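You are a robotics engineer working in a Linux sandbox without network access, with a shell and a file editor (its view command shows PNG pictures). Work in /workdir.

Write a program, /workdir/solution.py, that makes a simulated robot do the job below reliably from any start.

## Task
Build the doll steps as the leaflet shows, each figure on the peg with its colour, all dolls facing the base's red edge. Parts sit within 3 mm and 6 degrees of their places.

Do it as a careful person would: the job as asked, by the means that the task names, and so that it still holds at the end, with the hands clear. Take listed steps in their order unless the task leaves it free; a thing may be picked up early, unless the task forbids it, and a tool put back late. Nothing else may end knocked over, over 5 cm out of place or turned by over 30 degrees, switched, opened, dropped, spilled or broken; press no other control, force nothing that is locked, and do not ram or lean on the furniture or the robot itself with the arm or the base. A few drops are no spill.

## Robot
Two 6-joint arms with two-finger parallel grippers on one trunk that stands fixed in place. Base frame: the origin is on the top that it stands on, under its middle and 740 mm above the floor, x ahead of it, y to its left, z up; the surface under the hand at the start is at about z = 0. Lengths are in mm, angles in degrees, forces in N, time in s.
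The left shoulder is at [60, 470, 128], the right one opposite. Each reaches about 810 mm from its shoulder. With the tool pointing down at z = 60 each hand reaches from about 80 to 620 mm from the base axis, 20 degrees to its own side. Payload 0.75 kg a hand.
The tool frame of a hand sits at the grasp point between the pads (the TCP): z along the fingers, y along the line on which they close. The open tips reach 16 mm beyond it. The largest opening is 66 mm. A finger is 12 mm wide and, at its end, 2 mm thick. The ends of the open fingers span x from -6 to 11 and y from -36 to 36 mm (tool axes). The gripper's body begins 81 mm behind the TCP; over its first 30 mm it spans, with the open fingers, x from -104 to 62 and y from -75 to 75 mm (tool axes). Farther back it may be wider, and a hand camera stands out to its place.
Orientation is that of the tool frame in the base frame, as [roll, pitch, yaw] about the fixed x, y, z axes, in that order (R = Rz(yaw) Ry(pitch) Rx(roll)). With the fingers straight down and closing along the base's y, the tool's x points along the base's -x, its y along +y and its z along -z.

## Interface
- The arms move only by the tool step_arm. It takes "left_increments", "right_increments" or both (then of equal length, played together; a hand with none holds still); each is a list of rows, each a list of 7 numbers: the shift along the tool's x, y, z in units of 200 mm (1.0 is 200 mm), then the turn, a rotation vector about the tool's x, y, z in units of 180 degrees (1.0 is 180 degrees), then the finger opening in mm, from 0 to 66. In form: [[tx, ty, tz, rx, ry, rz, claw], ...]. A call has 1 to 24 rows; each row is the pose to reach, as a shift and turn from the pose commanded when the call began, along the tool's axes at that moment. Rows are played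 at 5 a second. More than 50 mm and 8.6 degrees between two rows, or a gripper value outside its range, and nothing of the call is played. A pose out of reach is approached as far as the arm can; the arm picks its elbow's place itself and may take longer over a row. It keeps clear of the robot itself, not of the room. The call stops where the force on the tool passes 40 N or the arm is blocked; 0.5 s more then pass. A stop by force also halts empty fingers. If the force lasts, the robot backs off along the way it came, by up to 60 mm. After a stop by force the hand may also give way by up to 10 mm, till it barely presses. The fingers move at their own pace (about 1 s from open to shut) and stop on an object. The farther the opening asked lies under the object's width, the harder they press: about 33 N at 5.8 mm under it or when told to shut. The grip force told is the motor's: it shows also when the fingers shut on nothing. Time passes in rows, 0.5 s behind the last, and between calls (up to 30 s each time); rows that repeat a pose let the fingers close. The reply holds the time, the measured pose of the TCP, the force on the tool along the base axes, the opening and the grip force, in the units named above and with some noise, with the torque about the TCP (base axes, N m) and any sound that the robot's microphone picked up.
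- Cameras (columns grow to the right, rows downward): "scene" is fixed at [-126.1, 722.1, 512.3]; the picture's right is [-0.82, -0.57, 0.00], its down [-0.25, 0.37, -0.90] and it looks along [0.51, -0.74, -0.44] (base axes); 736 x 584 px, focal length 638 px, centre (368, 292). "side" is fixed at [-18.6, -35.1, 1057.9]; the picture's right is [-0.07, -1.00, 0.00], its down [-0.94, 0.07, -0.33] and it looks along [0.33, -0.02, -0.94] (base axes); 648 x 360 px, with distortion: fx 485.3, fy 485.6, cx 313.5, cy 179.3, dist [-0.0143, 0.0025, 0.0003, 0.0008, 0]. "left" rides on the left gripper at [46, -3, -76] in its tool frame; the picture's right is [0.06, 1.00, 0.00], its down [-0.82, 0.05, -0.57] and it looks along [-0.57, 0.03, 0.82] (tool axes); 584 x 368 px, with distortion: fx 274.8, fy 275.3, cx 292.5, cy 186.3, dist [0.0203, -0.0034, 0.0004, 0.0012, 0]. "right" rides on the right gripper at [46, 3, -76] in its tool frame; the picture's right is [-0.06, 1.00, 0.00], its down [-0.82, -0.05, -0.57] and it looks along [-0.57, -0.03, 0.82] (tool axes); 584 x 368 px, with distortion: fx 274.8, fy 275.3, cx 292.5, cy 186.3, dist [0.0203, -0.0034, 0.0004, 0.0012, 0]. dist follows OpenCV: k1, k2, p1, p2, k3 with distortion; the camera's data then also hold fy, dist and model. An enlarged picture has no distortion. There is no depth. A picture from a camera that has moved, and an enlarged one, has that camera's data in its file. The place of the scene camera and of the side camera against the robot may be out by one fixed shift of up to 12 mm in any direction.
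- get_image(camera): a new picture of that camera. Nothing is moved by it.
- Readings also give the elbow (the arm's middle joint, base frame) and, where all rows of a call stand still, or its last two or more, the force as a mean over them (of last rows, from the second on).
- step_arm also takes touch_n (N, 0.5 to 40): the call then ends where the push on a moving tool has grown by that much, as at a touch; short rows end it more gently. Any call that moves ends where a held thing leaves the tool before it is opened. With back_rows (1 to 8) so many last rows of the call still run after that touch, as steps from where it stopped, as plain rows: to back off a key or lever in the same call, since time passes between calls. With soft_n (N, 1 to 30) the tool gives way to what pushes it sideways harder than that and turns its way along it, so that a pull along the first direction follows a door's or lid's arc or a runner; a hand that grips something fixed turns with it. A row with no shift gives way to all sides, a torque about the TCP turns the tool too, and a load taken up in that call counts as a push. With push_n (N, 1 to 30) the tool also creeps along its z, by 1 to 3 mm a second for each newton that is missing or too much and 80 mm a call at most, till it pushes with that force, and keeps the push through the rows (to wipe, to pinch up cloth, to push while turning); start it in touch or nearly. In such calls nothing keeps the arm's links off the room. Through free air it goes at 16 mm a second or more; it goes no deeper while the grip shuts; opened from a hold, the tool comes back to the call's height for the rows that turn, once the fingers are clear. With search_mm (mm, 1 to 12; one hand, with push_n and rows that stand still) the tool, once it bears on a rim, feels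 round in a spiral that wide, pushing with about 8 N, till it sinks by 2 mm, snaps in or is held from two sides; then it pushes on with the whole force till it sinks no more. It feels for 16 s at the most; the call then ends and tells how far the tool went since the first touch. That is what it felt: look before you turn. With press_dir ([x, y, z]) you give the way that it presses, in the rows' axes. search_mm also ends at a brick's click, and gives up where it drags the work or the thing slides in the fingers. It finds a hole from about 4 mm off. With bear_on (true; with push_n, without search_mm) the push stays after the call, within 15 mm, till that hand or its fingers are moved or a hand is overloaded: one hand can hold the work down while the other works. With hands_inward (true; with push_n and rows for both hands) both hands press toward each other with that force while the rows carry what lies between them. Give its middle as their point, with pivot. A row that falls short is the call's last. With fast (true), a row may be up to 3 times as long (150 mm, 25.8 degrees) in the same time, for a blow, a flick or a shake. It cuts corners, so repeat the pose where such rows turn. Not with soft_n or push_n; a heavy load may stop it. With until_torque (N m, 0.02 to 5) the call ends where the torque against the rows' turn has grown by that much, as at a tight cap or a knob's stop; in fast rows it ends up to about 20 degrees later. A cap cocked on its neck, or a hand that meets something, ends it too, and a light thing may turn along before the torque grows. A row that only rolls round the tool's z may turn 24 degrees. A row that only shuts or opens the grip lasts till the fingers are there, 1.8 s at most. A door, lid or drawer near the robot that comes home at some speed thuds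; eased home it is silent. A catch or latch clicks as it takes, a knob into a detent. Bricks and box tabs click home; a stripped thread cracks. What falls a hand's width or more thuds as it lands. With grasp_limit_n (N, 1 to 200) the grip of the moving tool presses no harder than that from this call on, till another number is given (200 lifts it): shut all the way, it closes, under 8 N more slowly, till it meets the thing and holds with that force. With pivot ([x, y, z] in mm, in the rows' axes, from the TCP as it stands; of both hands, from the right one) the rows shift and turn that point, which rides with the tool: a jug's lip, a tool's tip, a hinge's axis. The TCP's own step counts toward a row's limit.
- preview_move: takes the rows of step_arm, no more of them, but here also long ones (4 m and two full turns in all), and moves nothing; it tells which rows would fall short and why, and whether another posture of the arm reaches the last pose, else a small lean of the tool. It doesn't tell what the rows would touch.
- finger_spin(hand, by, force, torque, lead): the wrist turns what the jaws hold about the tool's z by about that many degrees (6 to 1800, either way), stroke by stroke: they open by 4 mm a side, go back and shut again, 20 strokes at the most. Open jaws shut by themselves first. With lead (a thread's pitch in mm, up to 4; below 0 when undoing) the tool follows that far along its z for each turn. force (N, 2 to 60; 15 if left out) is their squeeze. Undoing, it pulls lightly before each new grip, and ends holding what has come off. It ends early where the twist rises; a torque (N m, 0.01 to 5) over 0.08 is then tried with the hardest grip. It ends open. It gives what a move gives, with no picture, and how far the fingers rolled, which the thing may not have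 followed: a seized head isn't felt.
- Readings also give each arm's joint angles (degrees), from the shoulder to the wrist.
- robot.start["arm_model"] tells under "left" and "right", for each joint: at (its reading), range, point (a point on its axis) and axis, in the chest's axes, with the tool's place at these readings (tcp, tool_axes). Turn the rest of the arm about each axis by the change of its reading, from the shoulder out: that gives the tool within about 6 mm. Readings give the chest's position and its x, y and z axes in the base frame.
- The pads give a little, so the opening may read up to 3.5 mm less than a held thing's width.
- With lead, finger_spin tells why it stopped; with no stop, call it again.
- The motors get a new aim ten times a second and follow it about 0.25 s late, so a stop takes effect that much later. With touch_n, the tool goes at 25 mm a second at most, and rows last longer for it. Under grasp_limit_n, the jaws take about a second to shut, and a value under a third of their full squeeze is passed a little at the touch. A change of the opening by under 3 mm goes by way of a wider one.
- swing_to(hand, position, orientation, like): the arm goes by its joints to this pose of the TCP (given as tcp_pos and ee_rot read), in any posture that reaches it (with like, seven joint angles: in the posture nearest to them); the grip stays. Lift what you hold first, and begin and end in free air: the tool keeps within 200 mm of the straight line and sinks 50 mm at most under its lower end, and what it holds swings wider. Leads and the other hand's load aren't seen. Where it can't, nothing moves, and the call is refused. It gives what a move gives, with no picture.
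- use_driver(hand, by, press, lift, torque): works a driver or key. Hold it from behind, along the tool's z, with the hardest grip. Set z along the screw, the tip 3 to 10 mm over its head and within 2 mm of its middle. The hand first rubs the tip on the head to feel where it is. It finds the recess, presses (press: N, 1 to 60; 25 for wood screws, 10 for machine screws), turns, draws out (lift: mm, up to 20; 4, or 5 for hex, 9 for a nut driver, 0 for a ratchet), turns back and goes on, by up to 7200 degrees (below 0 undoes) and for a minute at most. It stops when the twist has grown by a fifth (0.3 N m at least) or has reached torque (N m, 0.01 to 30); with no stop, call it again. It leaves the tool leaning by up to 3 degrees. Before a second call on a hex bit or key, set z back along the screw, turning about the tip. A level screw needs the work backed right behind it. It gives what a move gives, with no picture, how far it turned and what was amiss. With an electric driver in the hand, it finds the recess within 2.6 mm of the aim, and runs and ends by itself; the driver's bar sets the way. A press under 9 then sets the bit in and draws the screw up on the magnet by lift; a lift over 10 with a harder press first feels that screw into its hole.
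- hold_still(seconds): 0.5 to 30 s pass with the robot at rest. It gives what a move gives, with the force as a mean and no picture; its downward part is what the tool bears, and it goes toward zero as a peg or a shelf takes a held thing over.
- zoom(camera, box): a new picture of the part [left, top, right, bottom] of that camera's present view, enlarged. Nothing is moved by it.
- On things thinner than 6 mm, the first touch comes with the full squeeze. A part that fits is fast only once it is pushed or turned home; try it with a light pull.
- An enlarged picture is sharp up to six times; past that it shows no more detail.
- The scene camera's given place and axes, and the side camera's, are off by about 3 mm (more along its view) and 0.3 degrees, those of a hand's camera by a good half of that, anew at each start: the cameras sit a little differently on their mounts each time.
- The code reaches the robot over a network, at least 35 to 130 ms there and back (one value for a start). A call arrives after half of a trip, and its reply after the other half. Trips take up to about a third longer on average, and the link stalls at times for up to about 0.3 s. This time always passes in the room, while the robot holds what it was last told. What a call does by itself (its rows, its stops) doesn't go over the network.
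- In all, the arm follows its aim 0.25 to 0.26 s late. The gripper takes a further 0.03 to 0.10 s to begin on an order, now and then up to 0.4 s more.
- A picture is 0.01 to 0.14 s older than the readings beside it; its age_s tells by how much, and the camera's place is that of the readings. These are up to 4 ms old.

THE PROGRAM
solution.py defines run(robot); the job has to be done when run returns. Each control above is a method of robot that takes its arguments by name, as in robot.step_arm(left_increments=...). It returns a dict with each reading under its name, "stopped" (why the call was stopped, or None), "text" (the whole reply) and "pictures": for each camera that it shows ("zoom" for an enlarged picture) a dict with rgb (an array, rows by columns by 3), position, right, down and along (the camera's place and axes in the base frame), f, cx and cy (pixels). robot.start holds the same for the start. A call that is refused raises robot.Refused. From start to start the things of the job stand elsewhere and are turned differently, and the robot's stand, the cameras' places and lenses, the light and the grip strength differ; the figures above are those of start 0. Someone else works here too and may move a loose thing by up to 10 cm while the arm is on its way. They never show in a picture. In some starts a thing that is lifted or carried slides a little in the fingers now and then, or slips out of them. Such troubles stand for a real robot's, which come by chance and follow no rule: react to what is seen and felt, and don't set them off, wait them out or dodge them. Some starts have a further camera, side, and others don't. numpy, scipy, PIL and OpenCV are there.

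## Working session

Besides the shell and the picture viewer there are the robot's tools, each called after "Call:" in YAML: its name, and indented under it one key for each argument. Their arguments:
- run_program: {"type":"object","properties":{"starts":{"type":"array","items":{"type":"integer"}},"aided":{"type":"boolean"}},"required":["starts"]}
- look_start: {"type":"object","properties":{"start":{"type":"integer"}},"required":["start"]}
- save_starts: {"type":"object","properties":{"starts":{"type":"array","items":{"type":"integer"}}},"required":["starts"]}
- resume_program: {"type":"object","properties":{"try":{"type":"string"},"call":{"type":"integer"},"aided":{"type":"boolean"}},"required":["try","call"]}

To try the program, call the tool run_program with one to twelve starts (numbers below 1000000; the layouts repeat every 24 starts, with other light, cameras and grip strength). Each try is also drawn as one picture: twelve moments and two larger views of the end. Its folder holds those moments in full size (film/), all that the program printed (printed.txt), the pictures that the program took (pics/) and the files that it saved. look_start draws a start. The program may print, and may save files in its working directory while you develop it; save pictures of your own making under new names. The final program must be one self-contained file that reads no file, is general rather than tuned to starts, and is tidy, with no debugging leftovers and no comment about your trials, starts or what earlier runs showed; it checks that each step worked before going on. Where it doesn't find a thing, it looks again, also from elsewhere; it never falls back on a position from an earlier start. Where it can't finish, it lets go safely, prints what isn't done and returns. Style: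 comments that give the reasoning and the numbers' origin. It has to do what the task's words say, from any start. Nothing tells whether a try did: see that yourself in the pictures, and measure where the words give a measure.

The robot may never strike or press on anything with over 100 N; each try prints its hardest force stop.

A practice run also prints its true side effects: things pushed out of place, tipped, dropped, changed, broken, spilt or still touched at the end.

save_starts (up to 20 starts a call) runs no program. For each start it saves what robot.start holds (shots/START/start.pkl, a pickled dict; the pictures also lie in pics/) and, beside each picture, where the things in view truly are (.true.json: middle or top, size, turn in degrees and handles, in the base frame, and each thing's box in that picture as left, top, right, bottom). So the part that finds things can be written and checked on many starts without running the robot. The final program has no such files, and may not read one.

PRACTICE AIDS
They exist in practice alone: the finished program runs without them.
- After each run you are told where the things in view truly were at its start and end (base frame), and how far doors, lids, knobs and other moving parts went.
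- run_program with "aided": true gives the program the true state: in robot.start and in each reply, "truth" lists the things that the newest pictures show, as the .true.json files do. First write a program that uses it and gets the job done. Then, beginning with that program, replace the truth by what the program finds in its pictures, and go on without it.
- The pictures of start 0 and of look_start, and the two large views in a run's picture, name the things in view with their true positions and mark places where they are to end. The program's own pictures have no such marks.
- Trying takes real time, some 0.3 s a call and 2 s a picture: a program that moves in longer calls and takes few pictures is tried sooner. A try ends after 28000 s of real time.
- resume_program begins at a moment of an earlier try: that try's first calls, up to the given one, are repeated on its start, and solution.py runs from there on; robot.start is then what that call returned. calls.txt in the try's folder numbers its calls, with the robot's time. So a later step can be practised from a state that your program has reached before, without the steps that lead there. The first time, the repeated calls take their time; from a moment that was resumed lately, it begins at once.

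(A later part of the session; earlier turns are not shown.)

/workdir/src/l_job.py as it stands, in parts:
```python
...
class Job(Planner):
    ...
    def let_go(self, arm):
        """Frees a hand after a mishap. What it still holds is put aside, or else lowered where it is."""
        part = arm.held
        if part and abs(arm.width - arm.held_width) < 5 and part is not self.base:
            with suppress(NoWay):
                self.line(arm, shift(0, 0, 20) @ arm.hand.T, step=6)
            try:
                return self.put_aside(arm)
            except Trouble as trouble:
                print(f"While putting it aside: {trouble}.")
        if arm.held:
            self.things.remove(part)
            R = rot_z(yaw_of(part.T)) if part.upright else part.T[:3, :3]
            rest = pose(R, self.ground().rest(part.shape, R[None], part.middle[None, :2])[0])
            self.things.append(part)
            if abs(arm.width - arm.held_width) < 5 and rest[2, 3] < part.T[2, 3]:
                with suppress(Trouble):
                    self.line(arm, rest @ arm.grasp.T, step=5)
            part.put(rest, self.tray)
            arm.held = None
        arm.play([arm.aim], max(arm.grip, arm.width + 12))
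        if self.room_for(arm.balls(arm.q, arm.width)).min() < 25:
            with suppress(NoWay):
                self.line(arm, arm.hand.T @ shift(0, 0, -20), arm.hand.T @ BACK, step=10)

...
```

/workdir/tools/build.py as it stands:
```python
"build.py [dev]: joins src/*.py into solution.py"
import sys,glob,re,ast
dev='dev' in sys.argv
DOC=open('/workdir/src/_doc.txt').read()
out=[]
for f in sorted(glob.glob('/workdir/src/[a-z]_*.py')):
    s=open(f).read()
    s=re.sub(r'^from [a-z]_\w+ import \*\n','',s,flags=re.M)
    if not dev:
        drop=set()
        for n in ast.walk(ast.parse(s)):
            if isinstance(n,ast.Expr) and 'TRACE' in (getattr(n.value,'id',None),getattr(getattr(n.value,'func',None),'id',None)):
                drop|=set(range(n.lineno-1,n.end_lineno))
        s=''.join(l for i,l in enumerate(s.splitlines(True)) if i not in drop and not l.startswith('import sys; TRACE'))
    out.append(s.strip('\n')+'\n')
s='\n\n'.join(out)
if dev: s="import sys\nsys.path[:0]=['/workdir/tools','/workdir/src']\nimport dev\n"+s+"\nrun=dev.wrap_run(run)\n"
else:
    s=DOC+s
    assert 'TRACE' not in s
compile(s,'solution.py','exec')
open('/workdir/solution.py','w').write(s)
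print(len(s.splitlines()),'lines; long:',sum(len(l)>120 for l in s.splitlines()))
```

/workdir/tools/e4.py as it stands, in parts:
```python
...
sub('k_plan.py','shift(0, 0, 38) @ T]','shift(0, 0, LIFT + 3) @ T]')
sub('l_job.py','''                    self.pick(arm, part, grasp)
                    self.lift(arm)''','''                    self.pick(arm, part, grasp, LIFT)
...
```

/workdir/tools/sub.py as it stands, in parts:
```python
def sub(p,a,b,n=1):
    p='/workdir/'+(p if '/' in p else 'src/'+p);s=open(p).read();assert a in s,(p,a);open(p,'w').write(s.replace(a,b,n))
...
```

```bash
cd /workdir && cat src/k_plan.py
```

```text
from j_search import *


def figure_grasps(figure):
    """The ways to hold a figure as it now lies. Widths are those that the shut fingers read."""
    if figure.upright:
        # A doll is taken by its head, the pot by its belly; at 25 degrees the camera sees the face.
        for turn, tilt in product(range(-180, 180, 15), (25, 33, 17, 42, 8, -12, -25)):
            # Tilted back and gripping with the fingertips, the hand gets nearest to its own foot.
            cost, tips = abs(tilt - 25) / 10, shift(-6, 0, -6) if tilt < 0 else np.eye(4)
            if figure.kind == "doll":
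                yield Grasp(cost + abs(turn) / 60, down((0, 0, HEAD_Z), 90 + turn, tilt) @ tips, 19, 37)
            else:
                yield Grasp(cost, down((0, 0, 23), 90, tilt) @ tips, 32, 48, turn * DEG)
        return
    # From above, with the fingertips. Fingers that point to its foot can stand it up: at the best tilt, the
    # hand's housing clears the ground while the figure lies, and the camera does when it stands.
    # A doll is taken by the waist, or by the hem where something else is close to that.
    best, holds = (52, [(0, 31, 21), (4, 10, 29)]) if figure.kind == "doll" else (57, [(0, 19, 32)])
    spin = np.arctan2(-figure.T[2, 0], figure.T[2, 1]) + np.pi
    for (cost, height, width), aside, tilt, roll, short, extra in product(
            holds, (0, -15, 15, -30, 30), (best, best - 8, best + 10, 90, 115, 130), (0, np.pi), (6, 9, 12), (20, 13)):
        cost += abs(aside) / 10 + abs(tilt - best) / 20 + roll / 3 + short / 6 - extra / 10
        yield Grasp(cost, down((0, 0, height), 90, tilt) @ flat(0, 0, -short, roll), width, width + extra,
                    spin + aside * DEG)


@cache
def working_grasps(part):
    """The ways to hold a side, a tread or the arch for its joint: from above, over its centre of mass."""
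    if part.kind == "tread":
        # Rolled a little, the palm keeps off the arch in the next rack. Off its rack, the grip is shallower.
        across = [Grasp(abs(x) / 25 + heading / 180 + abs(tilt - 20) / 10 + abs(roll) / 10 + (z - 11) / 3,
                        down((x, 0, z + 0.4 * abs(roll)), heading, tilt) @ pose(rot_x(roll * DEG)), 51, OPEN)
                  for x, z, heading, tilt, roll in product((0, -25, 25), (11, 18.7), (0, 180), (20, 28, 12, 38),
                                                           (0, -5, 5, -7, 7))]
        # If no finger fits beside it, the tips take a peg near its middle, 1 mm above the board.
        return across + [Grasp(8 + (heading % 180 == 0) * (1 + abs(x) / 10) + tilt / 10,
                               down((x, PEG_Y, TREAD_TOP + 1 + tilt / 12), heading, tilt) @ shift(-3, 0, -16), 7, 24)
                         for x, heading, tilt in product(TREADS[part.name][1].values(), (90, -90, 0, 180), (0, 12))
                         if abs(x) < 40]
    points, across, width = ([(0, 15, 55), (0, 30, 85)], 90, 8) if part.kind == "side" else ([(0, 0, 94)], 0, 7)
    return [Grasp(k + flip / 180 + abs(tilt - 22) / 10, down(point, across + flip, tilt), width, width + 17)
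            for (k, point), flip, tilt in product(enumerate(points), (0, 180), (22, 30, 12, 40))]


@cache
def passing_grasps(kind, away=0):
    """The ways to pick up such a part when it has fallen over, and to hold it for the other hand.

    With away (1 or -1), the hand shifts and leans to one side, off something that the part lies against.
    """
    x, y, z = np.eye(3)
    # Each is a point, the way of the fingers, the line on which they close, and the width there.
    if kind == "tread":
        holds = [((at, 0, 4 - 7 * k), k * z, y, 51) for at, k in product((-65, 65, -100, 100), (-1, 1))]
    elif kind == "side":
        holds = [((0, 15, 20), z, x, 8), ((0, 55, 40), -y, x, 8)]
        for k in (-1, 1):
            holds += [((12.5 * k, 54, 84), -k * x, y, 53), ((12.5 * k, -40, 17.5), -k * x, z, 34)]
    else:
        holds = []
        for a, k in product(np.array([90, 55, 125, 25, 155]) * DEG, (-1, 1)):
            point, out = arch_line(a), unit(64 * np.cos(a) * x + SIDE_X * np.sin(a) * z)
            holds += [(point + 12 * k * y, -k * y, out, 17), (point, k * out, y, 7)]
    aside = pose(rot_x(15 * DEG * away), (0, 5 * away, 0))
    return [Grasp(3 + abs(tilt) / 20 + short + 6 * abs(away), pose(np.c_[np.cross(line, way), line, way], point)
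                  @ aside @ pose(rot_y(tilt * DEG)) @ flat(0, 0, -short, roll), width, min(width + 18, OPEN))
            for (point, way, line, width), tilt, roll, short in product(holds, (0, -20, 20), (0, np.pi), (0, 1.5, 3))]


def hands_apart(one, other):
    """The room between two hands that hold the same part with these grasps."""
    a, b = hand_balls(one.opening), hand_balls(other.opening)
    return np.min(cdist(apply(one.T, a[:, :3]), apply(other.T, b[:, :3])) - a[:, 3:] - b[:, 3])


class Planner(Search):
    """Choosing a grasp and the place to go with it."""

    # Half the base's diagonal, 158 mm, fits between the racks only round this point of the tray.
    HUB = shift(0, -15, TRAY_TOP)

    def site(self):
        """Where the steps are built. Turned by 30 degrees, their front looks at the right shoulder, and
        the left arm lays the treads along their length. Both arms reach best on the robot's middle line."""
        x, y, z = (self.tray.T @ self.HUB)[:3, 3]
        return self.base.T if self.base.seated else flat(x, y - np.clip(y, -12, 12), z, -30 * DEG)

    def base_path(self):
        """The base's way to its site in steps of 12 mm or 5 degrees: to the hub, round, and on."""
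        hub, site = (self.tray.T @ self.HUB)[:3, 3], self.site()
        yaw = yaw_of(self.base.T)
        turn = wrap(yaw_of(site) - yaw)
        stops = [np.r_[self.base.T[:2, 3], hub[2], yaw], np.r_[site[:3, 3], yaw + turn]]
        if abs(turn) > 12 * DEG:
            stops[1:1] = [np.r_[hub, yaw], np.r_[hub, yaw + turn]]
        path = stops[:1]
        for a, b in zip(stops, stops[1:]):
            path += list(np.linspace(a, b, int(np.linalg.norm((b - a) / [12, 12, 12, 5 * DEG]) + 1.8))[1:])
        return [flat(*p) for p in path]

    def by_the_foot(self, points):
        """Whether figures at these points are so near the right arm's foot that the guard may bar the hand."""
        return np.linalg.norm((points - self.right.shoulder)[..., :2], axis=-1) < 160

    def in_the_way(self, points, spare=0):
        """Whether figures at these points would be swept by the base, or not stand handy in front of the steps."""
        points = np.c_[points[:, :2], np.full(len(points), TRAY_TOP + 10)]
        swept = np.min([self.base.shape.distance(apply(inv(T), points)) for T in self.base_path()], 0)
        return (swept < 45 + spare) | (apply(inv(self.site()), points)[:, 1] > -135 - spare) | self.by_the_foot(points)

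    def neighbours(self, part, within):
        """The loose figures within so many mm of the part, the nearest first."""
        loose = [f for f in self.figures.values() if f is not part and f in self.things and not f.seated]
        away = {f: part.shape.distance(apply(inv(part.T), [f.middle]))[0] for f in loose}
        return sorted((f for f in loose if away[f] < within), key=away.get)

    def spots(self, figure):
        """Up to twelve free and level places for a figure, the best first, each with its cost."""
        xy = np.array(list(product(range(130, 541, 15), range(-520, 0, 15))), float)
        ring = 22 * np.array([(np.cos(a), np.sin(a)) for a in np.arange(16) * np.pi / 8])
        heights = Ground([self.room, self.tray]).under(xy[:, None] + np.vstack([ring, ring / 2, [0, 0]]))
        z = np.where(heights[:, 0] > TRAY_TOP / 2, TRAY_TOP, 0)
        column = np.stack([np.c_[xy, z + height, np.full(len(z), 30)] for height in (15, 50)], 1)
        free = self.room_for(column, (self.room, self.tray, figure)).min(1) + 30
        # At 330 mm from its shoulder, the right hand can come from nearly all sides.
        cost = abs(np.linalg.norm(xy - self.right.shoulder[:2], axis=1) - 330) / 70 + (70 - free) / 12
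        good = (abs(heights - z[:, None]).max(1) < 1.5) & (free > 34) & ~self.in_the_way(xy, 15)
        # A figure by the arm's foot may have to be pushed out, which takes room.
        for other in self.neighbours(figure, np.inf):
            good &= ~self.by_the_foot(other.middle) | (np.linalg.norm(xy - other.middle[:2], axis=1) > 220)
        chosen = []
        for i in np.flatnonzero(good)[np.argsort(cost[good])]:
            if len(chosen) < 12 and all(np.linalg.norm(xy[i] - p[:2]) > 50 for _, p in chosen):
                chosen.append((cost[i], np.r_[xy[i], z[i]]))
        return chosen

    def fits(self, arm, part, T, width, ignore=()):
        """The hand's clearance when it brings the part to, or takes it from, the tool pose T."""
        return self.reach(arm, [T, T @ shift(0, 0, -22), T @ BACK, shift(0, 0, LIFT + 3) @ T], width, [part, *ignore])

    def stopovers(self, part):
        """Where a figure can be put down on the way to its peg, as groups of poses, the best group first.

        It stands where the right hand can take it from the front, as it has to for the peg; or it stands; or,
        if it can't be stood up from where it lies, it lies where the right hand can do that; or it lies elsewhere.
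        """
        handy, upright, turnable, lying = groups = [], [], [], []
        grasp = next(figure_grasps(part))
        front = down((0, 0, HEAD_Z if part.kind == "doll" else 23), 90, 25)
        for (cost, p), turn in product(self.spots(part), range(-180, 180, 30)):
            away, cost = np.arctan2(*(p - self.right.shoulder)[1::-1]), cost + abs(turn) / 90
            T = flat(*p, away + (turn - 90) * DEG)
            ready = self.fits(self.right, part, T @ front, 50) > (8 if part.kind == "doll" else 2)
            (handy if ready else upright).append((cost, T))
            if not part.upright:
                R = rot_z(away + np.pi + turn * DEG - np.arctan2(part.T[1, 2], part.T[0, 2])) @ part.T[:3, :3]
                lowest = np.min((part.shape.points - part.shape.centre) @ R[2])
                T = pose(R, p - [0, 0, lowest] - R @ part.shape.centre)
                # It may roll a little when let go, so the grasp has to work at other headings too.
                ready = all(self.fits(self.right, part, shift(*p) @ flat(0, 0, 0, roll * DEG) @ shift(*-p) @ T
                                      @ flat(0, 0, 0, grasp.spin) @ grasp.T @ shift(0, 0, -3), grasp.opening) > 0.3
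                            for roll in (-12, 12))
                # Chance has a say, so that a figure is not laid on the same place for ever.
                (turnable if ready else lying).append((cost + (2 - ready) * self.rng.uniform(), T))
        return [[T for _, T in sorted(group, key=lambda c: c[0])] for group in groups]

    def can_seat(self, arm, part, grasp, seat):
        """A part goes in with the hand over its middle, and a doll with its face toward the camera."""
        hold = grasp.T
        if hold[2, 2] > -np.cos(44 * DEG) or abs(hold[0, 3]) > 40:
            return False
        if part.figure and (arm is not self.right or abs(hold[1, 1]) > np.sin(50 * DEG) or hold[0, 1] > 0):
            return False
        return self.fits(arm, part, seat @ hold, grasp.width + 12) > 0.5

    def seaters(self, arm, part, seat):
        return [g for g in sorted(working_grasps(part), key=lambda g: g.cost) if self.can_seat(arm, part, g, seat)]

    def options(self, part, ignore=()):
        """The grasps that an arm can reach now, the best first."""
        found = []
        grasps = (figure_grasps(part) if part.figure else
                  sum((passing_grasps(part.kind, away) for away in (0, -1, 1)), working_grasps(part)))
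        for grasp, arm in product(grasps, self.arms):
            T = part.T @ flat(0, 0, 0, grasp.spin) @ grasp.T
            room = self.fits(arm, part, T, grasp.opening, ignore) if T[2, 2] < -0.5 else -1
            if room > 0.3:
                usual = self.left if part.kind in ("tread", "arch") else self.right
                found.append((grasp.cost + max(6 - room, 0) / 3 + 2 * (arm is not usual), arm, grasp))
        return [(arm, grasp) for _, arm, grasp in sorted(found, key=lambda o: o[0])]

    def plans(self, part, seat, ignore=()):
        """Each arm and grasp with which the part can go on: straight to the seat if possible, else
        a figure to a stopover and a large part to the other hand."""
        options = self.options(part, ignore)
        if seat is not None:
            yield from ((arm, grasp) for arm, grasp in options if self.can_seat(arm, part, grasp, seat))
        if not part.figure:
            seaters = {arm: self.seaters(self.other(arm), part, seat)[:20] for arm in self.arms}
            yield from sorted(options, key=lambda o: not any(hands_apart(o[1], g) > 12 for g in seaters[o[0]]))
            return
        for group in self.stopovers(part) if options else ():
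            for arm, grasp in options[:60]:
                spin = flat(0, 0, 0, grasp.spin)
                if any(self.fits(arm, part, (T if T[2, 2] > 0.99 else T @ spin) @ grasp.T, grasp.width + 12) > 1.5
                       for T in group):
                    yield arm, grasp

    def takeovers(self, giver, seat):
        """Grasps with which the other hand can take over what the giver holds: first those for the
        joint, then those that leave room for the giver to take it back for the joint."""
        part, hold = giver.held, giver.grasp
        yield from [g for g in self.seaters(self.other(giver), part, seat) if hands_apart(hold, g) > 12][:6]
        back = self.seaters(giver, part, seat)[:6]
        rooms = [(min(hands_apart(hold, g), max(hands_apart(g, b) for b in back), 25) - g.cost
                  - np.linalg.norm(g.T[:3, 3] - part.shape.skin[0].mean(0)) / 20, g)
                 for g in passing_grasps(part.kind) if back and hands_apart(hold, g) > 12]
        yield from [g for _, g in sorted(rooms, key=lambda r: -r[0])[:8]]

    def meeting(self, giver, grasp):
        """A tool pose for the giver, in free air, at which the other hand reaches the grasp; or None."""
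        part, taker, found = giver.held, self.other(giver), []
        for turn in Rotation.random(2500, self.rng).as_matrix():
            T = pose(turn, self.rng.uniform((200, -100, 150), (400, 100, 300)) - turn @ part.shape.centre)
            q = [arm.solve(T @ hold @ back, spare=8)
                 for arm, hold in ((giver, giver.grasp.T), (taker, grasp.T)) for back in (np.eye(4), BACK)]
            if any(p is None for p in q) or max(np.max(abs(q[k] - q[k + 1])) for k in (0, 2)) > 35 * DEG:
                continue
            ours, theirs = self.balls(giver, q[0], OPEN), taker.balls(q[3], OPEN)
            links = np.min(cdist(ours[:, :3], theirs[-13:, :3]) - ours[:, 3:] - theirs[-13:, 3])
            if min(links, self.room_for(np.vstack([ours, theirs]), [part]).min()) > 30:
                # Little swinging of the part, and a taker that looks down, as it was calibrated.
                found.append((np.linalg.norm(q[0] - giver.q) + 2 * (T @ grasp.T)[2, 2], T @ giver.grasp.T))
        return min(found, key=lambda f: f[0])[1] if found else None

    def sweep(self, arm, figure):
        """A held side's pose behind a figure, and the level push that takes the figure off the arm's foot.

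        The side's lower edge runs 5 mm above the tray, where it still catches a figure that lies on the table.
        """
        side, middle = arm.held, figure.middle
        out, found = (middle - arm.shoulder) * [1, 1, 0], []
        level = Ground([self.room, self.tray]).under(middle[:2])
        for turn, length in product(range(-90, 91, 15), (140, 110, 80, 50)):
            way = rot_z(turn * DEG) @ unit(out)
            # The figure must not be jammed against anything, such as the tray's rim.
            track = [(*(middle + s * way)[:2], 16 + (level > 17) * level, 15) for s in range(20, length + 30, 10)]
            room = self.room_for(np.array(track), [self.room, figure, side]).min()
            behind = middle - way * (np.max((middle - apply(figure.T, figure.shape.points)) @ way) + 10)
            cost = max(210 - np.linalg.norm(out + length * way), 0) / 20 + length / 100 + 5 / (abs(room) + 1)
            # The side's end reaches past the figure's middle. Its other end may be raised, over the neighbours.
            for past, pitch, end in product((60, 26, 18, 12, 6), (0, 15, 30, 45), (-1, 1)):
                high = past * np.tan(pitch * DEG)
                start = (flat(*behind[:2], TRAY_TOP + 5, np.arctan2(way[1], way[0]) + np.pi * (end * turn < 0))
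                         @ shift(0, end * past, 0) @ pose(rot_x(-end * pitch * DEG)) @ shift(0, -end * 81, 0))
                if room > 0 and TRAY_TOP + high < middle[2] + 10:
                    found.append((cost + abs(turn) / 60 + high / 8 + 6 / past, start, length * way))
        for _, start, push in sorted(found, key=lambda f: f[0]):
            poses = [shift(0, 0, 70) @ start, *(shift(*s * push) @ start for s in np.linspace(0, 1, 8))]
            if self.reach(arm, [T @ inv(side.local) for T in poses], arm.width, [side, figure]) > 4:
                edges = np.vstack([apply(T, side.shape.points[::5]) for T in poses])
                # Though it looks slimmer, the foot is solid about as far out as the guard keeps the hand off it.
                if min(self.room_for(np.c_[edges, np.zeros(len(edges))], [side, figure]).min() - 4,
                       guard_shape().distance(edges).min() - 2) > 0:
                    return start, push
        raise NoWay(f"there is no room to push the {figure.name} out")

    def base_stroke(self):
        """The arm, the grasp on a groove's outer wall, and the poses of the longest drag along the path."""
        path, best = self.base_path(), (1, None)
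        for arm, x, y, heading, tilt in product(self.arms[::-1], (-122.5, 122.5), (0, -30, 30, -60, 60),
                                                (-90, 90), (25, 10)):
            T, steps = down((x, y, BASE_TOP + 9), heading, tilt), 0
            while steps < len(path) and self.reach(
                    arm, [path[max(steps - 1, 0)] @ T, path[steps] @ T, path[steps] @ T @ BACK], 15, [self.base]) > 2:
                steps += 1
            if steps > best[0]:
                best = (steps, (arm, Grasp(0, T, 11, 15), path[:steps]))
            if steps == len(path):
                break
        if best[1] is None:
            raise NoWay("no hand reaches the base")
        return best[1]
```

```bash
cd /workdir/tools && python3 - <<'E'
from sub import *
sub('l_job.py','''    except Trouble as trouble:
        print(f"Giving up, as {trouble}.")
    for arm in job.arms:''','''    except (Trouble, robot.Refused, np.linalg.LinAlgError) as trouble:
        print(f"Giving up: {trouble}.")
    for arm in job.arms:''')
E
cd /workdir && python3 tools/build.py && diff solution.py /tmp/clean_031.py; python3 -c "
import ast,sys
src=open('/workdir/solution.py').read(); ast.parse(src)
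print('TRACE' in src, 'open(' in src)
"; python3 -m pyflakes solution.py 2>&1 | head
```

```text
2556 lines; long: 0
2548,2549c2548,2549
<     except (Trouble, robot.Refused, np.linalg.LinAlgError) as trouble:
<         print(f"Giving up: {trouble}.")
---
>     except Trouble as trouble:
>         print(f"Giving up, as {trouble}.")
False False
python3.13: No module named pyflakes
```

Call:
run_program:
  starts: [120,121,122,123,124,125,126,127,128,129,130,131]

```text
start 120: the program ran to its end; ended at 1600 s after 1580 calls; force stops 0; side effects: none; picture: runs/033_start120/film.png
truly, at the start (base frame, mm): grooved base middle [342.0, 3.0, 28.0], turned -91.0 degrees; stepped side middle [433.0, -183.0, 78.0], turned -91.0 degrees; stepped side middle [432.0, -238.0, 78.0], turned -91.0 degrees; green tread middle [411.0, 298.0, 35.0], turned -91.0 degrees; yellow doll middle [185.0, 59.0, 30.0], turned 30.0 degrees; blue doll middle [248.0, -283.0, 48.0], turned -171.0 degrees; pink doll middle [464.0, -418.0, 48.0], turned -118.0 degrees; white doll middle [148.0, -77.0, 30.0], turned 142.0 degrees; yellow tread middle [243.0, 299.0, 35.0], turned -91.0 degrees; purple doll middle [318.0, -422.0, 48.0], turned -26.0 degrees; green doll middle [157.0, -197.0, 12.0], turned 64.0 degrees; orange doll middle [509.0, 26.0, 48.0], turned -141.0 degrees; red tread middle [327.0, 298.0, 35.0], turned -91.0 degrees; red doll middle [187.0, -462.0, 35.0], turned -176.0 degrees; toy water pot middle [124.0, -231.0, 13.0], turned -96.0 degrees; black doll middle [130.0, -149.0, 35.0], turned 120.0 degrees
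truly, at the end (base frame, mm): grooved base middle [331.0, 2.0, 28.0], turned -32.0 degrees; stepped side middle [236.0, 62.0, 89.0], turned -32.0 degrees; stepped side middle [426.0, -57.0, 89.0], turned -32.0 degrees; green tread middle [302.0, -43.0, 73.0], turned -32.0 degrees; yellow doll middle [228.0, -3.0, 103.0], turned -33.0 degrees; blue doll middle [276.0, -33.0, 103.0], turned -33.0 degrees; pink doll middle [323.0, -62.0, 103.0], turned -32.0 degrees; white doll middle [370.0, -93.0, 103.0], turned -33.0 degrees; yellow tread middle [331.0, 3.0, 109.0], turned -32.0 degrees; purple doll middle [272.0, 33.0, 139.0], turned -33.0 degrees; green doll middle [327.0, -2.0, 139.0], turned -33.0 degrees; orange doll middle [383.0, -37.0, 139.0], turned -32.0 degrees; red tread middle [359.0, 48.0, 145.0], turned -32.0 degrees; red doll middle [301.0, 78.0, 179.0], turned -32.0 degrees; toy water pot middle [356.0, 43.0, 175.0], turned 120.0 degrees; black doll middle [412.0, 8.0, 180.0], turned -32.0 degrees
Trying again, as the pot is not where it was.
Trying again, as the black doll is not where it was.
Trying again, as the black doll is not where it was.
Trying again, as the black doll is not where it was.
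Trying again, as the black doll is not where it was.
Trying again, as the black doll is not where it was.
Trying again, as the black doll is not where it was.
The doll steps are built.

start 121: the program ran to its end; ended at 1127 s after 1282 calls; force stops 0; side effects: none; picture: runs/033_start121/film.png
truly, at the start (base frame, mm): grooved base middle [335.0, -14.0, 28.0], turned -88.0 degrees; stepped side middle [432.0, -197.0, 78.0], turned -88.0 degrees; stepped side middle [433.0, -252.0, 78.0], turned -88.0 degrees; green tread middle [392.0, 282.0, 35.0], turned -88.0 degrees; yellow doll middle [458.0, 79.0, 48.0], turned -3.0 degrees; blue doll middle [339.0, -310.0, 48.0], turned 48.0 degrees; pink doll middle [344.0, -383.0, 48.0], turned -107.0 degrees; white doll middle [210.0, -72.0, 48.0], turned -55.0 degrees; yellow tread middle [224.0, 278.0, 35.0], turned -88.0 degrees; purple doll middle [147.0, -289.0, 30.0], turned -14.0 degrees; green doll middle [251.0, -526.0, 30.0], turned -127.0 degrees; orange doll middle [146.0, -168.0, 12.0], turned 97.0 degrees; red tread middle [308.0, 280.0, 35.0], turned -88.0 degrees; red doll middle [486.0, -133.0, 53.0], turned 145.0 degrees; toy water pot middle [214.0, -467.0, 30.0], turned 15.0 degrees; black doll middle [305.0, -212.0, 53.0], turned -144.0 degrees
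truly, at the end (base frame, mm): grooved base middle [323.0, 3.0, 28.0], turned -29.0 degrees; stepped side middle [225.0, 58.0, 89.0], turned -29.0 degrees; stepped side middle [421.0, -50.0, 89.0], turned -29.0 degrees; green tread middle [297.0, -44.0, 73.0], turned -29.0 degrees; yellow doll middle [220.0, -9.0, 103.0], turned -30.0 degrees; blue doll middle [270.0, -36.0, 103.0], turned -29.0 degrees; pink doll middle [318.0, -63.0, 103.0], turned -29.0 degrees; white doll middle [368.0, -90.0, 103.0], turned -29.0 degrees; yellow tread middle [323.0, 4.0, 109.0], turned -29.0 degrees; purple doll middle [262.0, 30.0, 139.0], turned -28.0 degrees; green doll middle [320.0, -1.0, 139.0], turned -28.0 degrees; orange doll middle [378.0, -33.0, 139.0], turned -29.0 degrees; red tread middle [350.0, 51.0, 145.0], turned -29.0 degrees; red doll middle [290.0, 78.0, 179.0], turned -30.0 degrees; toy water pot middle [347.0, 46.0, 175.0], turned 54.0 degrees; black doll middle [405.0, 14.0, 180.0], turned -30.0 degrees
The doll steps are built.

start 122: the program ran to its end; ended at 1282 s after 1321 calls; force stops 0; side effects: none; picture: runs/033_start122/film.png
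truly, at the start (base frame, mm): grooved base middle [342.0, 65.0, 28.0], turned -91.0 degrees; stepped side middle [431.0, -122.0, 78.0], turned -91.0 degrees; stepped side middle [430.0, -177.0, 78.0], turned -91.0 degrees; green tread middle [413.0, 359.0, 35.0], turned -91.0 degrees; yellow doll middle [204.0, 62.0, 48.0], turned -64.0 degrees; blue doll middle [503.0, 34.0, 48.0], turned 147.0 degrees; pink doll middle [146.0, -49.0, 12.0], turned 75.0 degrees; white doll middle [467.0, -54.0, 48.0], turned 138.0 degrees; yellow tread middle [245.0, 361.0, 35.0], turned -91.0 degrees; purple doll middle [269.0, -132.0, 48.0], turned 72.0 degrees; green doll middle [402.0, -310.0, 48.0], turned -141.0 degrees; orange doll middle [206.0, -244.0, 48.0], turned -7.0 degrees; red tread middle [329.0, 360.0, 35.0], turned -91.0 degrees; red doll middle [162.0, -140.0, 35.0], turned 98.0 degrees; toy water pot middle [152.0, -283.0, 30.0], turned -89.0 degrees; black doll middle [508.0, -229.0, 53.0], turned 158.0 degrees
truly, at the end (base frame, mm): grooved base middle [330.0, 57.0, 28.0], turned -32.0 degrees; stepped side middle [235.0, 116.0, 89.0], turned -32.0 degrees; stepped side middle [425.0, -2.0, 89.0], turned -32.0 degrees; green tread middle [302.0, 12.0, 73.0], turned -32.0 degrees; yellow doll middle [227.0, 52.0, 103.0], turned -33.0 degrees; blue doll middle [275.0, 22.0, 103.0], turned -33.0 degrees; pink doll middle [323.0, -8.0, 103.0], turned -31.0 degrees; white doll middle [370.0, -37.0, 103.0], turned -33.0 degrees; yellow tread middle [330.0, 57.0, 109.0], turned -32.0 degrees; purple doll middle [271.0, 86.0, 139.0], turned -32.0 degrees; green doll middle [327.0, 51.0, 139.0], turned -31.0 degrees; orange doll middle [383.0, 17.0, 139.0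], turned -32.0 degrees; red tread middle [359.0, 103.0, 145.0], turned -32.0 degrees; red doll middle [300.0, 133.0, 179.0], turned -32.0 degrees; toy water pot middle [356.0, 98.0, 175.0], turned 17.0 degrees; black doll middle [412.0, 63.0, 180.0], turned -32.0 degrees
Trying again, as the orange doll is not where it was.
The doll steps are built.

start 123: the program ran to its end; ended at 1009 s after 1173 calls; force stops 0; side effects: none; picture: runs/033_start123/film.png
truly, at the start (base frame, mm): grooved base middle [335.0, 8.0, 28.0], turned -90.0 degrees; stepped side middle [428.0, -177.0, 78.0], turned -90.0 degrees; stepped side middle [428.0, -232.0, 78.0], turned -90.0 degrees; green tread middle [401.0, 303.0, 35.0], turned -90.0 degrees; yellow doll middle [231.0, -236.0, 48.0], turned -177.0 degrees; blue doll middle [430.0, -487.0, 12.0], turned 175.0 degrees; pink doll middle [299.0, -246.0, 48.0], turned 9.0 degrees; white doll middle [433.0, -374.0, 48.0], turned 53.0 degrees; yellow tread middle [233.0, 303.0, 35.0], turned -90.0 degrees; purple doll middle [205.0, -50.0, 48.0], turned 8.0 degrees; green doll middle [154.0, -136.0, 30.0], turned -54.0 degrees; orange doll middle [474.0, -28.0, 48.0], turned 52.0 degrees; red tread middle [317.0, 303.0, 35.0], turned -90.0 degrees; red doll middle [494.0, -321.0, 53.0], turned 147.0 degrees; toy water pot middle [161.0, -254.0, 30.0], turned -39.0 degrees; black doll middle [553.0, -95.0, 35.0], turned 154.0 degrees
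truly, at the end (base frame, mm): grooved base middle [323.0, -2.0, 28.0], turned -31.0 degrees; stepped side middle [227.0, 55.0, 89.0], turned -31.0 degrees; stepped side middle [420.0, -59.0, 89.0], turned -31.0 degrees; green tread middle [297.0, -48.0, 73.0], turned -31.0 degrees; yellow doll middle [221.0, -10.0, 103.0], turned -31.0 degrees; blue doll middle [270.0, -38.0, 103.0], turned -31.0 degrees; pink doll middle [318.0, -67.0, 103.0], turned -31.0 degrees; white doll middle [366.0, -96.0, 103.0], turned -31.0 degrees; yellow tread middle [324.0, -1.0, 109.0], turned -31.0 degrees; purple doll middle [265.0, 27.0, 139.0], turned -31.0 degrees; green doll middle [321.0, -6.0, 139.0], turned -31.0 degrees; orange doll middle [378.0, -40.0, 139.0], turned -30.0 degrees; red tread middle [351.0, 44.0, 145.0], turned -30.0 degrees; red doll middle [292.0, 72.0, 179.0], turned -30.0 degrees; toy water pot middle [348.0, 39.0, 175.0], turned -40.0 degrees; black doll middle [405.0, 6.0, 180.0], turned -31.0 degrees
The doll steps are built.

start 124: the program ran to its end; ended at 1293 s after 1497 calls; force stops 0; side effects: none; picture: runs/033_start124/film.png
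truly, at the start (base frame, mm): grooved base middle [329.0, 48.0, 28.0], turned -90.0 degrees; stepped side middle [421.0, -137.0, 78.0], turned -90.0 degrees; stepped side middle [421.0, -192.0, 78.0], turned -90.0 degrees; green tread middle [395.0, 343.0, 35.0], turned -90.0 degrees; yellow doll middle [147.0, -8.0, 30.0], turned -164.0 degrees; blue doll middle [492.0, -94.0, 48.0], turned 75.0 degrees; pink doll middle [539.0, -253.0, 30.0], turned 34.0 degrees; white doll middle [133.0, 35.0, 12.0], turned -107.0 degrees; yellow tread middle [227.0, 343.0, 35.0], turned -90.0 degrees; purple doll middle [169.0, -99.0, 30.0], turned -85.0 degrees; green doll middle [382.0, -323.0, 48.0], turned 145.0 degrees; orange doll middle [127.0, 111.0, 12.0], turned -89.0 degrees; red tread middle [311.0, 343.0, 35.0], turned -90.0 degrees; red doll middle [477.0, 32.0, 53.0], turned -104.0 degrees; toy water pot middle [145.0, -257.0, 30.0], turned -15.0 degrees; black doll middle [210.0, -411.0, 35.0], turned -12.0 degrees
truly, at the end (base frame, mm): grooved base middle [312.0, 34.0, 28.0], turned -31.0 degrees; stepped side middle [216.0, 91.0, 89.0], turned -31.0 degrees; stepped side middle [409.0, -23.0, 89.0], turned -31.0 degrees; green tread middle [286.0, -12.0, 73.0], turned -31.0 degrees; yellow doll middle [210.0, 26.0, 103.0], turned -30.0 degrees; blue doll middle [259.0, -3.0, 103.0], turned -30.0 degrees; pink doll middle [307.0, -31.0, 103.0], turned -31.0 degrees; white doll middle [355.0, -60.0, 103.0], turned -31.0 degrees; yellow tread middle [312.0, 35.0, 109.0], turned -31.0 degrees; purple doll middle [252.0, 64.0, 139.0], turned -31.0 degrees; green doll middle [309.0, 30.0, 139.0], turned -30.0 degrees; orange doll middle [366.0, -4.0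, 139.0], turned -31.0 degrees; red tread middle [340.0, 81.0, 145.0], turned -31.0 degrees; red doll middle [280.0, 110.0, 180.0], turned -31.0 degrees; toy water pot middle [337.0, 76.0, 175.0], turned -18.0 degrees; black doll middle [393.0, 42.0, 180.0], turned -31.0 degrees
Trying again, as there is no place to put the orange doll down.
While putting it aside: there is no place to put the orange doll down.
Trying again, as the first side is not where it was.
The doll steps are built.

start 125: the program ran to its end; ended at 946 s after 1043 calls; force stops 0; side effects: none; picture: runs/033_start125/film.png
truly, at the start (base frame, mm): grooved base middle [205.0, -23.0, 28.0], turned 175.0 degrees; stepped side middle [421.0, -187.0, 78.0], turned -90.0 degrees; stepped side middle [421.0, -242.0, 78.0], turned -90.0 degrees; green tread middle [395.0, 293.0, 35.0], turned -90.0 degrees; yellow doll middle [139.0, -359.0, 30.0], turned 106.0 degrees; blue doll middle [227.0, -471.0, 30.0], turned -23.0 degrees; pink doll middle [324.0, -474.0, 30.0], turned 125.0 degrees; white doll middle [507.0, -292.0, 48.0], turned -63.0 degrees; yellow tread middle [227.0, 293.0, 35.0], turned -90.0 degrees; purple doll middle [538.0, -90.0, 30.0], turned 92.0 degrees; green doll middle [156.0, -178.0, 30.0], turned -171.0 degrees; orange doll middle [129.0, -291.0, 30.0], turned 96.0 degrees; red tread middle [311.0, 293.0, 35.0], turned -90.0 degrees; red doll middle [493.0, -346.0, 53.0], turned 126.0 degrees; toy water pot middle [423.0, -305.0, 48.0], turned -90.0 degrees; black doll middle [403.0, -417.0, 53.0], turned -83.0 degrees
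truly, at the end (base frame, mm): grooved base middle [315.0, 4.0, 28.0], turned -32.0 degrees; stepped side middle [220.0, 63.0, 89.0], turned -32.0 degrees; stepped side middle [411.0, -55.0, 89.0], turned -32.0 degrees; green tread middle [288.0, -42.0, 73.0], turned -32.0 degrees; yellow doll middle [213.0, -2.0, 103.0], turned -32.0 degrees; blue doll middle [261.0, -32.0, 103.0], turned -34.0 degrees; pink doll middle [309.0, -61.0, 103.0], turned -31.0 degrees; white doll middle [357.0, -90.0, 103.0], turned -32.0 degrees; yellow tread middle [316.0, 5.0, 109.0], turned -32.0 degrees; purple doll middle [257.0, 34.0, 139.0], turned -33.0 degrees; green doll middle [313.0, 0.0, 139.0], turned -31.0 degrees; orange doll middle [369.0, -34.0, 139.0], turned -32.0 degrees; red tread middle [343.0, 51.0, 145.0], turned -31.0 degrees; red doll middle [284.0, 80.0, 180.0], turned -32.0 degrees; toy water pot middle [340.0, 45.0, 175.0], turned -58.0 degrees; black doll middle [397.0, 11.0, 180.0], turned -32.0 degrees
The doll steps are built.

start 126: the program ran to its end; ended at 1020 s after 1218 calls; force stops 0; side effects: none; picture: runs/033_start126/film.png
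truly, at the start (base frame, mm): grooved base middle [280.0, -5.0, 28.0], turned 88.0 degrees; stepped side middle [421.0, -187.0, 78.0], turned -90.0 degrees; stepped side middle [421.0, -242.0, 78.0], turned -90.0 degrees; green tread middle [395.0, 293.0, 35.0], turned -90.0 degrees; yellow doll middle [130.0, 2.0, 30.0], turned 180.0 degrees; blue doll middle [425.0, -354.0, 48.0], turned 74.0 degrees; pink doll middle [246.0, -257.0, 48.0], turned -146.0 degrees; white doll middle [268.0, -448.0, 30.0], turned 151.0 degrees; yellow tread middle [227.0, 293.0, 35.0], turned -90.0 degrees; purple doll middle [131.0, -99.0, 30.0], turned 17.0 degrees; green doll middle [219.0, -333.0, 48.0], turned 93.0 degrees; orange doll middle [265.0, -385.0, 48.0], turned -171.0 degrees; red tread middle [311.0, 293.0, 35.0], turned -90.0 degrees; red doll middle [544.0, -117.0, 35.0], turned -123.0 degrees; toy water pot middle [158.0, -219.0, 30.0], turned -172.0 degrees; black doll middle [547.0, -172.0, 35.0], turned 159.0 degrees
truly, at the end (base frame, mm): grooved base middle [314.0, 0.0, 28.0], turned -30.0 degrees; stepped side middle [216.0, 56.0, 89.0], turned -30.0 degrees; stepped side middle [411.0, -55.0, 89.0], turned -30.0 degrees; green tread middle [287.0, -46.0, 73.0], turned -30.0 degrees; yellow doll middle [211.0, -9.0, 103.0], turned -31.0 degrees; blue doll middle [260.0, -38.0, 103.0], turned -30.0 degrees; pink doll middle [308.0, -65.0, 103.0], turned -30.0 degrees; white doll middle [357.0, -93.0, 103.0], turned -29.0 degrees; yellow tread middle [314.0, 1.0, 109.0], turned -30.0 degrees; purple doll middle [253.0, 29.0, 139.0], turned -30.0 degrees; green doll middle [310.0, -4.0, 139.0], turned -30.0 degrees; orange doll middle [368.0, -37.0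, 139.0], turned -30.0 degrees; red tread middle [340.0, 47.0, 145.0], turned -30.0 degrees; red doll middle [280.0, 74.0, 180.0], turned -30.0 degrees; toy water pot middle [337.0, 41.0, 175.0], turned -154.0 degrees; black doll middle [394.0, 9.0, 180.0], turned -30.0 degrees
Trying again, as no hand reaches the black doll.
Trying again, as no hand reaches the black doll.
The doll steps are built.

start 127: the program ran to its end; ended at 1219 s after 1411 calls; force stops 0; side effects: none; picture: runs/033_start127/film.png
truly, at the start (base frame, mm): grooved base middle [329.0, -2.0, 28.0], turned -90.0 degrees; stepped side middle [421.0, -187.0, 78.0], turned -90.0 degrees; stepped side middle [421.0, -242.0, 78.0], turned -90.0 degrees; green tread middle [395.0, 293.0, 35.0], turned -90.0 degrees; yellow doll middle [389.0, -382.0, 48.0], turned 134.0 degrees; blue doll middle [356.0, -459.0, 30.0], turned 40.0 degrees; pink doll middle [131.0, -316.0, 30.0], turned -32.0 degrees; white doll middle [203.0, 68.0, 48.0], turned -68.0 degrees; yellow tread middle [227.0, 293.0, 35.0], turned -90.0 degrees; purple doll middle [467.0, -57.0, 48.0], turned -171.0 degrees; green doll middle [127.0, -139.0, 30.0], turned 171.0 degrees; orange doll middle [160.0, -198.0, 30.0], turned -44.0 degrees; red tread middle [311.0, 293.0, 35.0], turned -90.0 degrees; red doll middle [263.0, -504.0, 11.0], turned 153.0 degrees; toy water pot middle [203.0, -451.0, 30.0], turned -125.0 degrees; black doll middle [533.0, -290.0, 35.0], turned -160.0 degrees
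truly, at the end (base frame, mm): grooved base middle [318.0, 2.0, 28.0], turned -33.0 degrees; stepped side middle [224.0, 63.0, 89.0], turned -33.0 degrees; stepped side middle [412.0, -58.0, 89.0], turned -33.0 degrees; green tread middle [289.0, -42.0, 73.0], turned -33.0 degrees; yellow doll middle [215.0, -2.0, 103.0], turned -33.0 degrees; blue doll middle [262.0, -32.0, 103.0], turned -33.0 degrees; pink doll middle [309.0, -62.0, 103.0], turned -34.0 degrees; white doll middle [356.0, -93.0, 103.0], turned -34.0 degrees; yellow tread middle [318.0, 2.0, 109.0], turned -33.0 degrees; purple doll middle [259.0, 32.0, 139.0], turned -34.0 degrees; green doll middle [315.0, -3.0, 139.0], turned -32.0 degrees; orange doll middle [370.0, -39.0, 139.0], turned -33.0 degrees; red tread middle [347.0, 47.0, 145.0], turned -33.0 degrees; red doll middle [289.0, 78.0, 179.0], turned -33.0 degrees; toy water pot middle [344.0, 42.0, 175.0], turned -144.0 degrees; black doll middle [399.0, 7.0, 180.0], turned -33.0 degrees
Trying again, as no hand reaches the pot.
Trying again, as the pot is not where it was.
Trying again, as no hand reaches the pot.
Trying again, as no hand reaches the pot.
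Trying again, as no hand reaches the pot.
Trying again, as the blue doll is not where it was.
The doll steps are built.

start 128: the program ran to its end; ended at 1291 s after 1451 calls; force stops 0; side effects: none; picture: runs/033_start128/film.png
truly, at the start (base frame, mm): grooved base middle [330.0, 27.0, 28.0], turned -90.0 degrees; stepped side middle [423.0, -158.0, 78.0], turned -90.0 degrees; stepped side middle [423.0, -213.0, 78.0], turned -90.0 degrees; green tread middle [395.0, 322.0, 35.0], turned -90.0 degrees; yellow doll middle [532.0, -88.0, 30.0], turned 70.0 degrees; blue doll middle [280.0, -460.0, 12.0], turned -162.0 degrees; pink doll middle [343.0, -323.0, 48.0], turned 124.0 degrees; white doll middle [159.0, -211.0, 30.0], turned 5.0 degrees; yellow tread middle [227.0, 321.0, 35.0], turned -90.0 degrees; purple doll middle [569.0, -11.0, 12.0], turned 78.0 degrees; green doll middle [140.0, -26.0, 12.0], turned -68.0 degrees; orange doll middle [204.0, 73.0, 48.0], turned -83.0 degrees; red tread middle [311.0, 322.0, 35.0], turned -90.0 degrees; red doll middle [199.0, -340.0, 53.0], turned -173.0 degrees; toy water pot middle [426.0, -313.0, 48.0], turned -79.0 degrees; black doll middle [150.0, -150.0, 35.0], turned 64.0 degrees
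truly, at the end (base frame, mm): grooved base middle [318.0, 19.0, 28.0], turned -32.0 degrees; stepped side middle [223.0, 78.0, 89.0], turned -32.0 degrees; stepped side middle [414.0, -39.0, 89.0], turned -32.0 degrees; green tread middle [291.0, -26.0, 73.0], turned -32.0 degrees; yellow doll middle [216.0, 13.0, 103.0], turned -32.0 degrees; blue doll middle [264.0, -16.0, 103.0], turned -32.0 degrees; pink doll middle [312.0, -46.0, 103.0], turned -30.0 degrees; white doll middle [359.0, -75.0, 103.0], turned -32.0 degrees; yellow tread middle [318.0, 20.0, 109.0], turned -32.0 degrees; purple doll middle [259.0, 50.0, 139.0], turned -31.0 degrees; green doll middle [315.0, 15.0, 139.0], turned -31.0 degrees; orange doll middle [372.0, -19.0, 139.0], turned -31.0 degrees; red tread middle [347.0, 65.0, 145.0], turned -32.0 degrees; red doll middle [288.0, 95.0, 179.0], turned -32.0 degrees; toy water pot middle [344.0, 60.0, 175.0], turned -49.0 degrees; black doll middle [400.0, 26.0, 180.0], turned -32.0 degrees
The doll steps are built.

start 129: the program ran to its end; ended at 1130 s after 1243 calls; force stops 0; side effects: none; picture: runs/033_start129/film.png
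truly, at the start (base frame, mm): grooved base middle [415.0, -1.0, 28.0], turned -103.0 degrees; stepped side middle [421.0, -187.0, 78.0], turned -90.0 degrees; stepped side middle [421.0, -242.0, 78.0], turned -90.0 degrees; green tread middle [395.0, 293.0, 35.0], turned -90.0 degrees; yellow doll middle [142.0, -125.0, 12.0], turned 129.0 degrees; blue doll middle [338.0, -412.0, 48.0], turned -117.0 degrees; pink doll middle [198.0, -476.0, 30.0], turned 36.0 degrees; white doll middle [259.0, -479.0, 30.0], turned -133.0 degrees; yellow tread middle [227.0, 293.0, 35.0], turned -90.0 degrees; purple doll middle [153.0, -305.0, 30.0], turned -14.0 degrees; green doll middle [244.0, -415.0, 48.0], turned -78.0 degrees; orange doll middle [237.0, 114.0, 48.0], turned -155.0 degrees; red tread middle [311.0, 293.0, 35.0], turned -90.0 degrees; red doll middle [468.0, -341.0, 53.0], turned -178.0 degrees; toy water pot middle [202.0, -243.0, 48.0], turned 52.0 degrees; black doll middle [218.0, 43.0, 53.0], turned 76.0 degrees
truly, at the end (base frame, mm): grooved base middle [319.0, 3.0, 28.0], turned -33.0 degrees; stepped side middle [225.0, 63.0, 89.0], turned -33.0 degrees; stepped side middle [414.0, -57.0, 89.0], turned -32.0 degrees; green tread middle [290.0, -43.0, 73.0], turned -32.0 degrees; yellow doll middle [216.0, -3.0, 103.0], turned -33.0 degrees; blue doll middle [263.0, -32.0, 103.0], turned -32.0 degrees; pink doll middle [311.0, -63.0, 103.0], turned -33.0 degrees; white doll middle [358.0, -92.0, 103.0], turned -33.0 degrees; yellow tread middle [319.0, 4.0, 109.0], turned -33.0 degrees; purple doll middle [261.0, 35.0, 139.0], turned -34.0 degrees; green doll middle [316.0, -1.0, 139.0], turned -34.0 degrees; orange doll middle [372.0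, -36.0, 139.0], turned -33.0 degrees; red tread middle [348.0, 48.0, 145.0], turned -32.0 degrees; red doll middle [289.0, 78.0, 179.0], turned -32.0 degrees; toy water pot middle [345.0, 44.0, 175.0], turned 43.0 degrees; black doll middle [401.0, 8.0, 180.0], turned -33.0 degrees
The doll steps are built.

start 130: the program ran to its end; ended at 1070 s after 1219 calls; force stops 0; side effects: none; picture: runs/033_start130/film.png
truly, at the start (base frame, mm): grooved base middle [341.0, 49.0, 28.0], turned 6.0 degrees; stepped side middle [419.0, -145.0, 78.0], turned -89.0 degrees; stepped side middle [420.0, -200.0, 78.0], turned -89.0 degrees; green tread middle [385.0, 334.0, 35.0], turned -89.0 degrees; yellow doll middle [439.0, -322.0, 48.0], turned -140.0 degrees; blue doll middle [279.0, -90.0, 48.0], turned -77.0 degrees; pink doll middle [236.0, -462.0, 30.0], turned -159.0 degrees; white doll middle [140.0, 49.0, 30.0], turned -105.0 degrees; yellow tread middle [217.0, 331.0, 35.0], turned -89.0 degrees; purple doll middle [342.0, -106.0, 48.0], turned 149.0 degrees; green doll middle [405.0, -89.0, 48.0], turned -96.0 degrees; orange doll middle [562.0, -31.0, 12.0], turned -107.0 degrees; red tread middle [301.0, 333.0, 35.0], turned -89.0 degrees; red doll middle [551.0, -260.0, 35.0], turned -75.0 degrees; toy water pot middle [380.0, -387.0, 48.0], turned -117.0 degrees; black doll middle [334.0, -288.0, 53.0], turned -74.0 degrees
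truly, at the end (base frame, mm): grooved base middle [308.0, 23.0, 28.0], turned -30.0 degrees; stepped side middle [211.0, 80.0, 89.0], turned -30.0 degrees; stepped side middle [405.0, -32.0, 89.0], turned -30.0 degrees; green tread middle [281.0, -22.0, 73.0], turned -30.0 degrees; yellow doll middle [206.0, 15.0, 103.0], turned -30.0 degrees; blue doll middle [254.0, -13.0, 103.0], turned -30.0 degrees; pink doll middle [303.0, -41.0, 103.0], turned -31.0 degrees; white doll middle [351.0, -69.0, 103.0], turned -30.0 degrees; yellow tread middle [308.0, 23.0, 109.0], turned -30.0 degrees; purple doll middle [248.0, 51.0, 139.0], turned -31.0 degrees; green doll middle [305.0, 18.0, 139.0], turned -30.0 degrees; orange doll middle [362.0, -15.0, 139.0], turned -30.0 degrees; red tread middle [335.0, 71.0, 145.0], turned -30.0 degrees; red doll middle [275.0, 99.0, 179.0], turned -31.0 degrees; toy water pot middle [332.0, 66.0, 175.0], turned -142.0 degrees; black doll middle [389.0, 32.0, 180.0], turned -31.0 degrees
The doll steps are built.

start 131: the program ran to its end; ended at 1127 s after 1320 calls; force stops 0; side effects: none; picture: runs/033_start131/film.png
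truly, at the start (base frame, mm): grooved base middle [329.0, 48.0, 28.0], turned -90.0 degrees; stepped side middle [421.0, -137.0, 78.0], turned -90.0 degrees; stepped side middle [421.0, -192.0, 78.0], turned -90.0 degrees; green tread middle [395.0, 343.0, 35.0], turned -90.0 degrees; yellow doll middle [551.0, -81.0, 30.0], turned 125.0 degrees; blue doll middle [430.0, -346.0, 48.0], turned -67.0 degrees; pink doll middle [295.0, -276.0, 48.0], turned 133.0 degrees; white doll middle [171.0, -206.0, 30.0], turned -95.0 degrees; yellow tread middle [227.0, 343.0, 35.0], turned -90.0 degrees; purple doll middle [147.0, 29.0, 30.0], turned 78.0 degrees; green doll middle [489.0, -256.0, 48.0], turned 24.0 degrees; orange doll middle [207.0, 32.0, 48.0], turned -2.0 degrees; red tread middle [311.0, 343.0, 35.0], turned -90.0 degrees; red doll middle [241.0, -149.0, 53.0], turned 118.0 degrees; toy water pot middle [308.0, -414.0, 30.0], turned -60.0 degrees; black doll middle [154.0, -281.0, 35.0], turned -30.0 degrees
truly, at the end (base frame, mm): grooved base middle [313.0, 39.0, 28.0], turned -31.0 degrees; stepped side middle [217.0, 97.0, 89.0], turned -31.0 degrees; stepped side middle [409.0, -19.0, 89.0], turned -31.0 degrees; green tread middle [286.0, -7.0, 73.0], turned -31.0 degrees; yellow doll middle [211.0, 30.0, 103.0], turned -31.0 degrees; blue doll middle [259.0, 2.0, 103.0], turned -32.0 degrees; pink doll middle [307.0, -26.0, 103.0], turned -30.0 degrees; white doll middle [355.0, -55.0, 103.0], turned -32.0 degrees; yellow tread middle [313.0, 40.0, 109.0], turned -31.0 degrees; purple doll middle [254.0, 69.0, 139.0], turned -32.0 degrees; green doll middle [310.0, 35.0, 139.0], turned -32.0 degrees; orange doll middle [366.0, 0.0, 139.0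], turned -32.0 degrees; red tread middle [341.0, 85.0, 145.0], turned -31.0 degrees; red doll middle [281.0, 114.0, 180.0], turned -31.0 degrees; toy water pot middle [338.0, 80.0, 175.0], turned -162.0 degrees; black doll middle [394.0, 46.0, 180.0], turned -32.0 degrees
Trying again, as the yellow doll is not where it was.
Trying again, as the pot is not where it was.
The doll steps are built.
```

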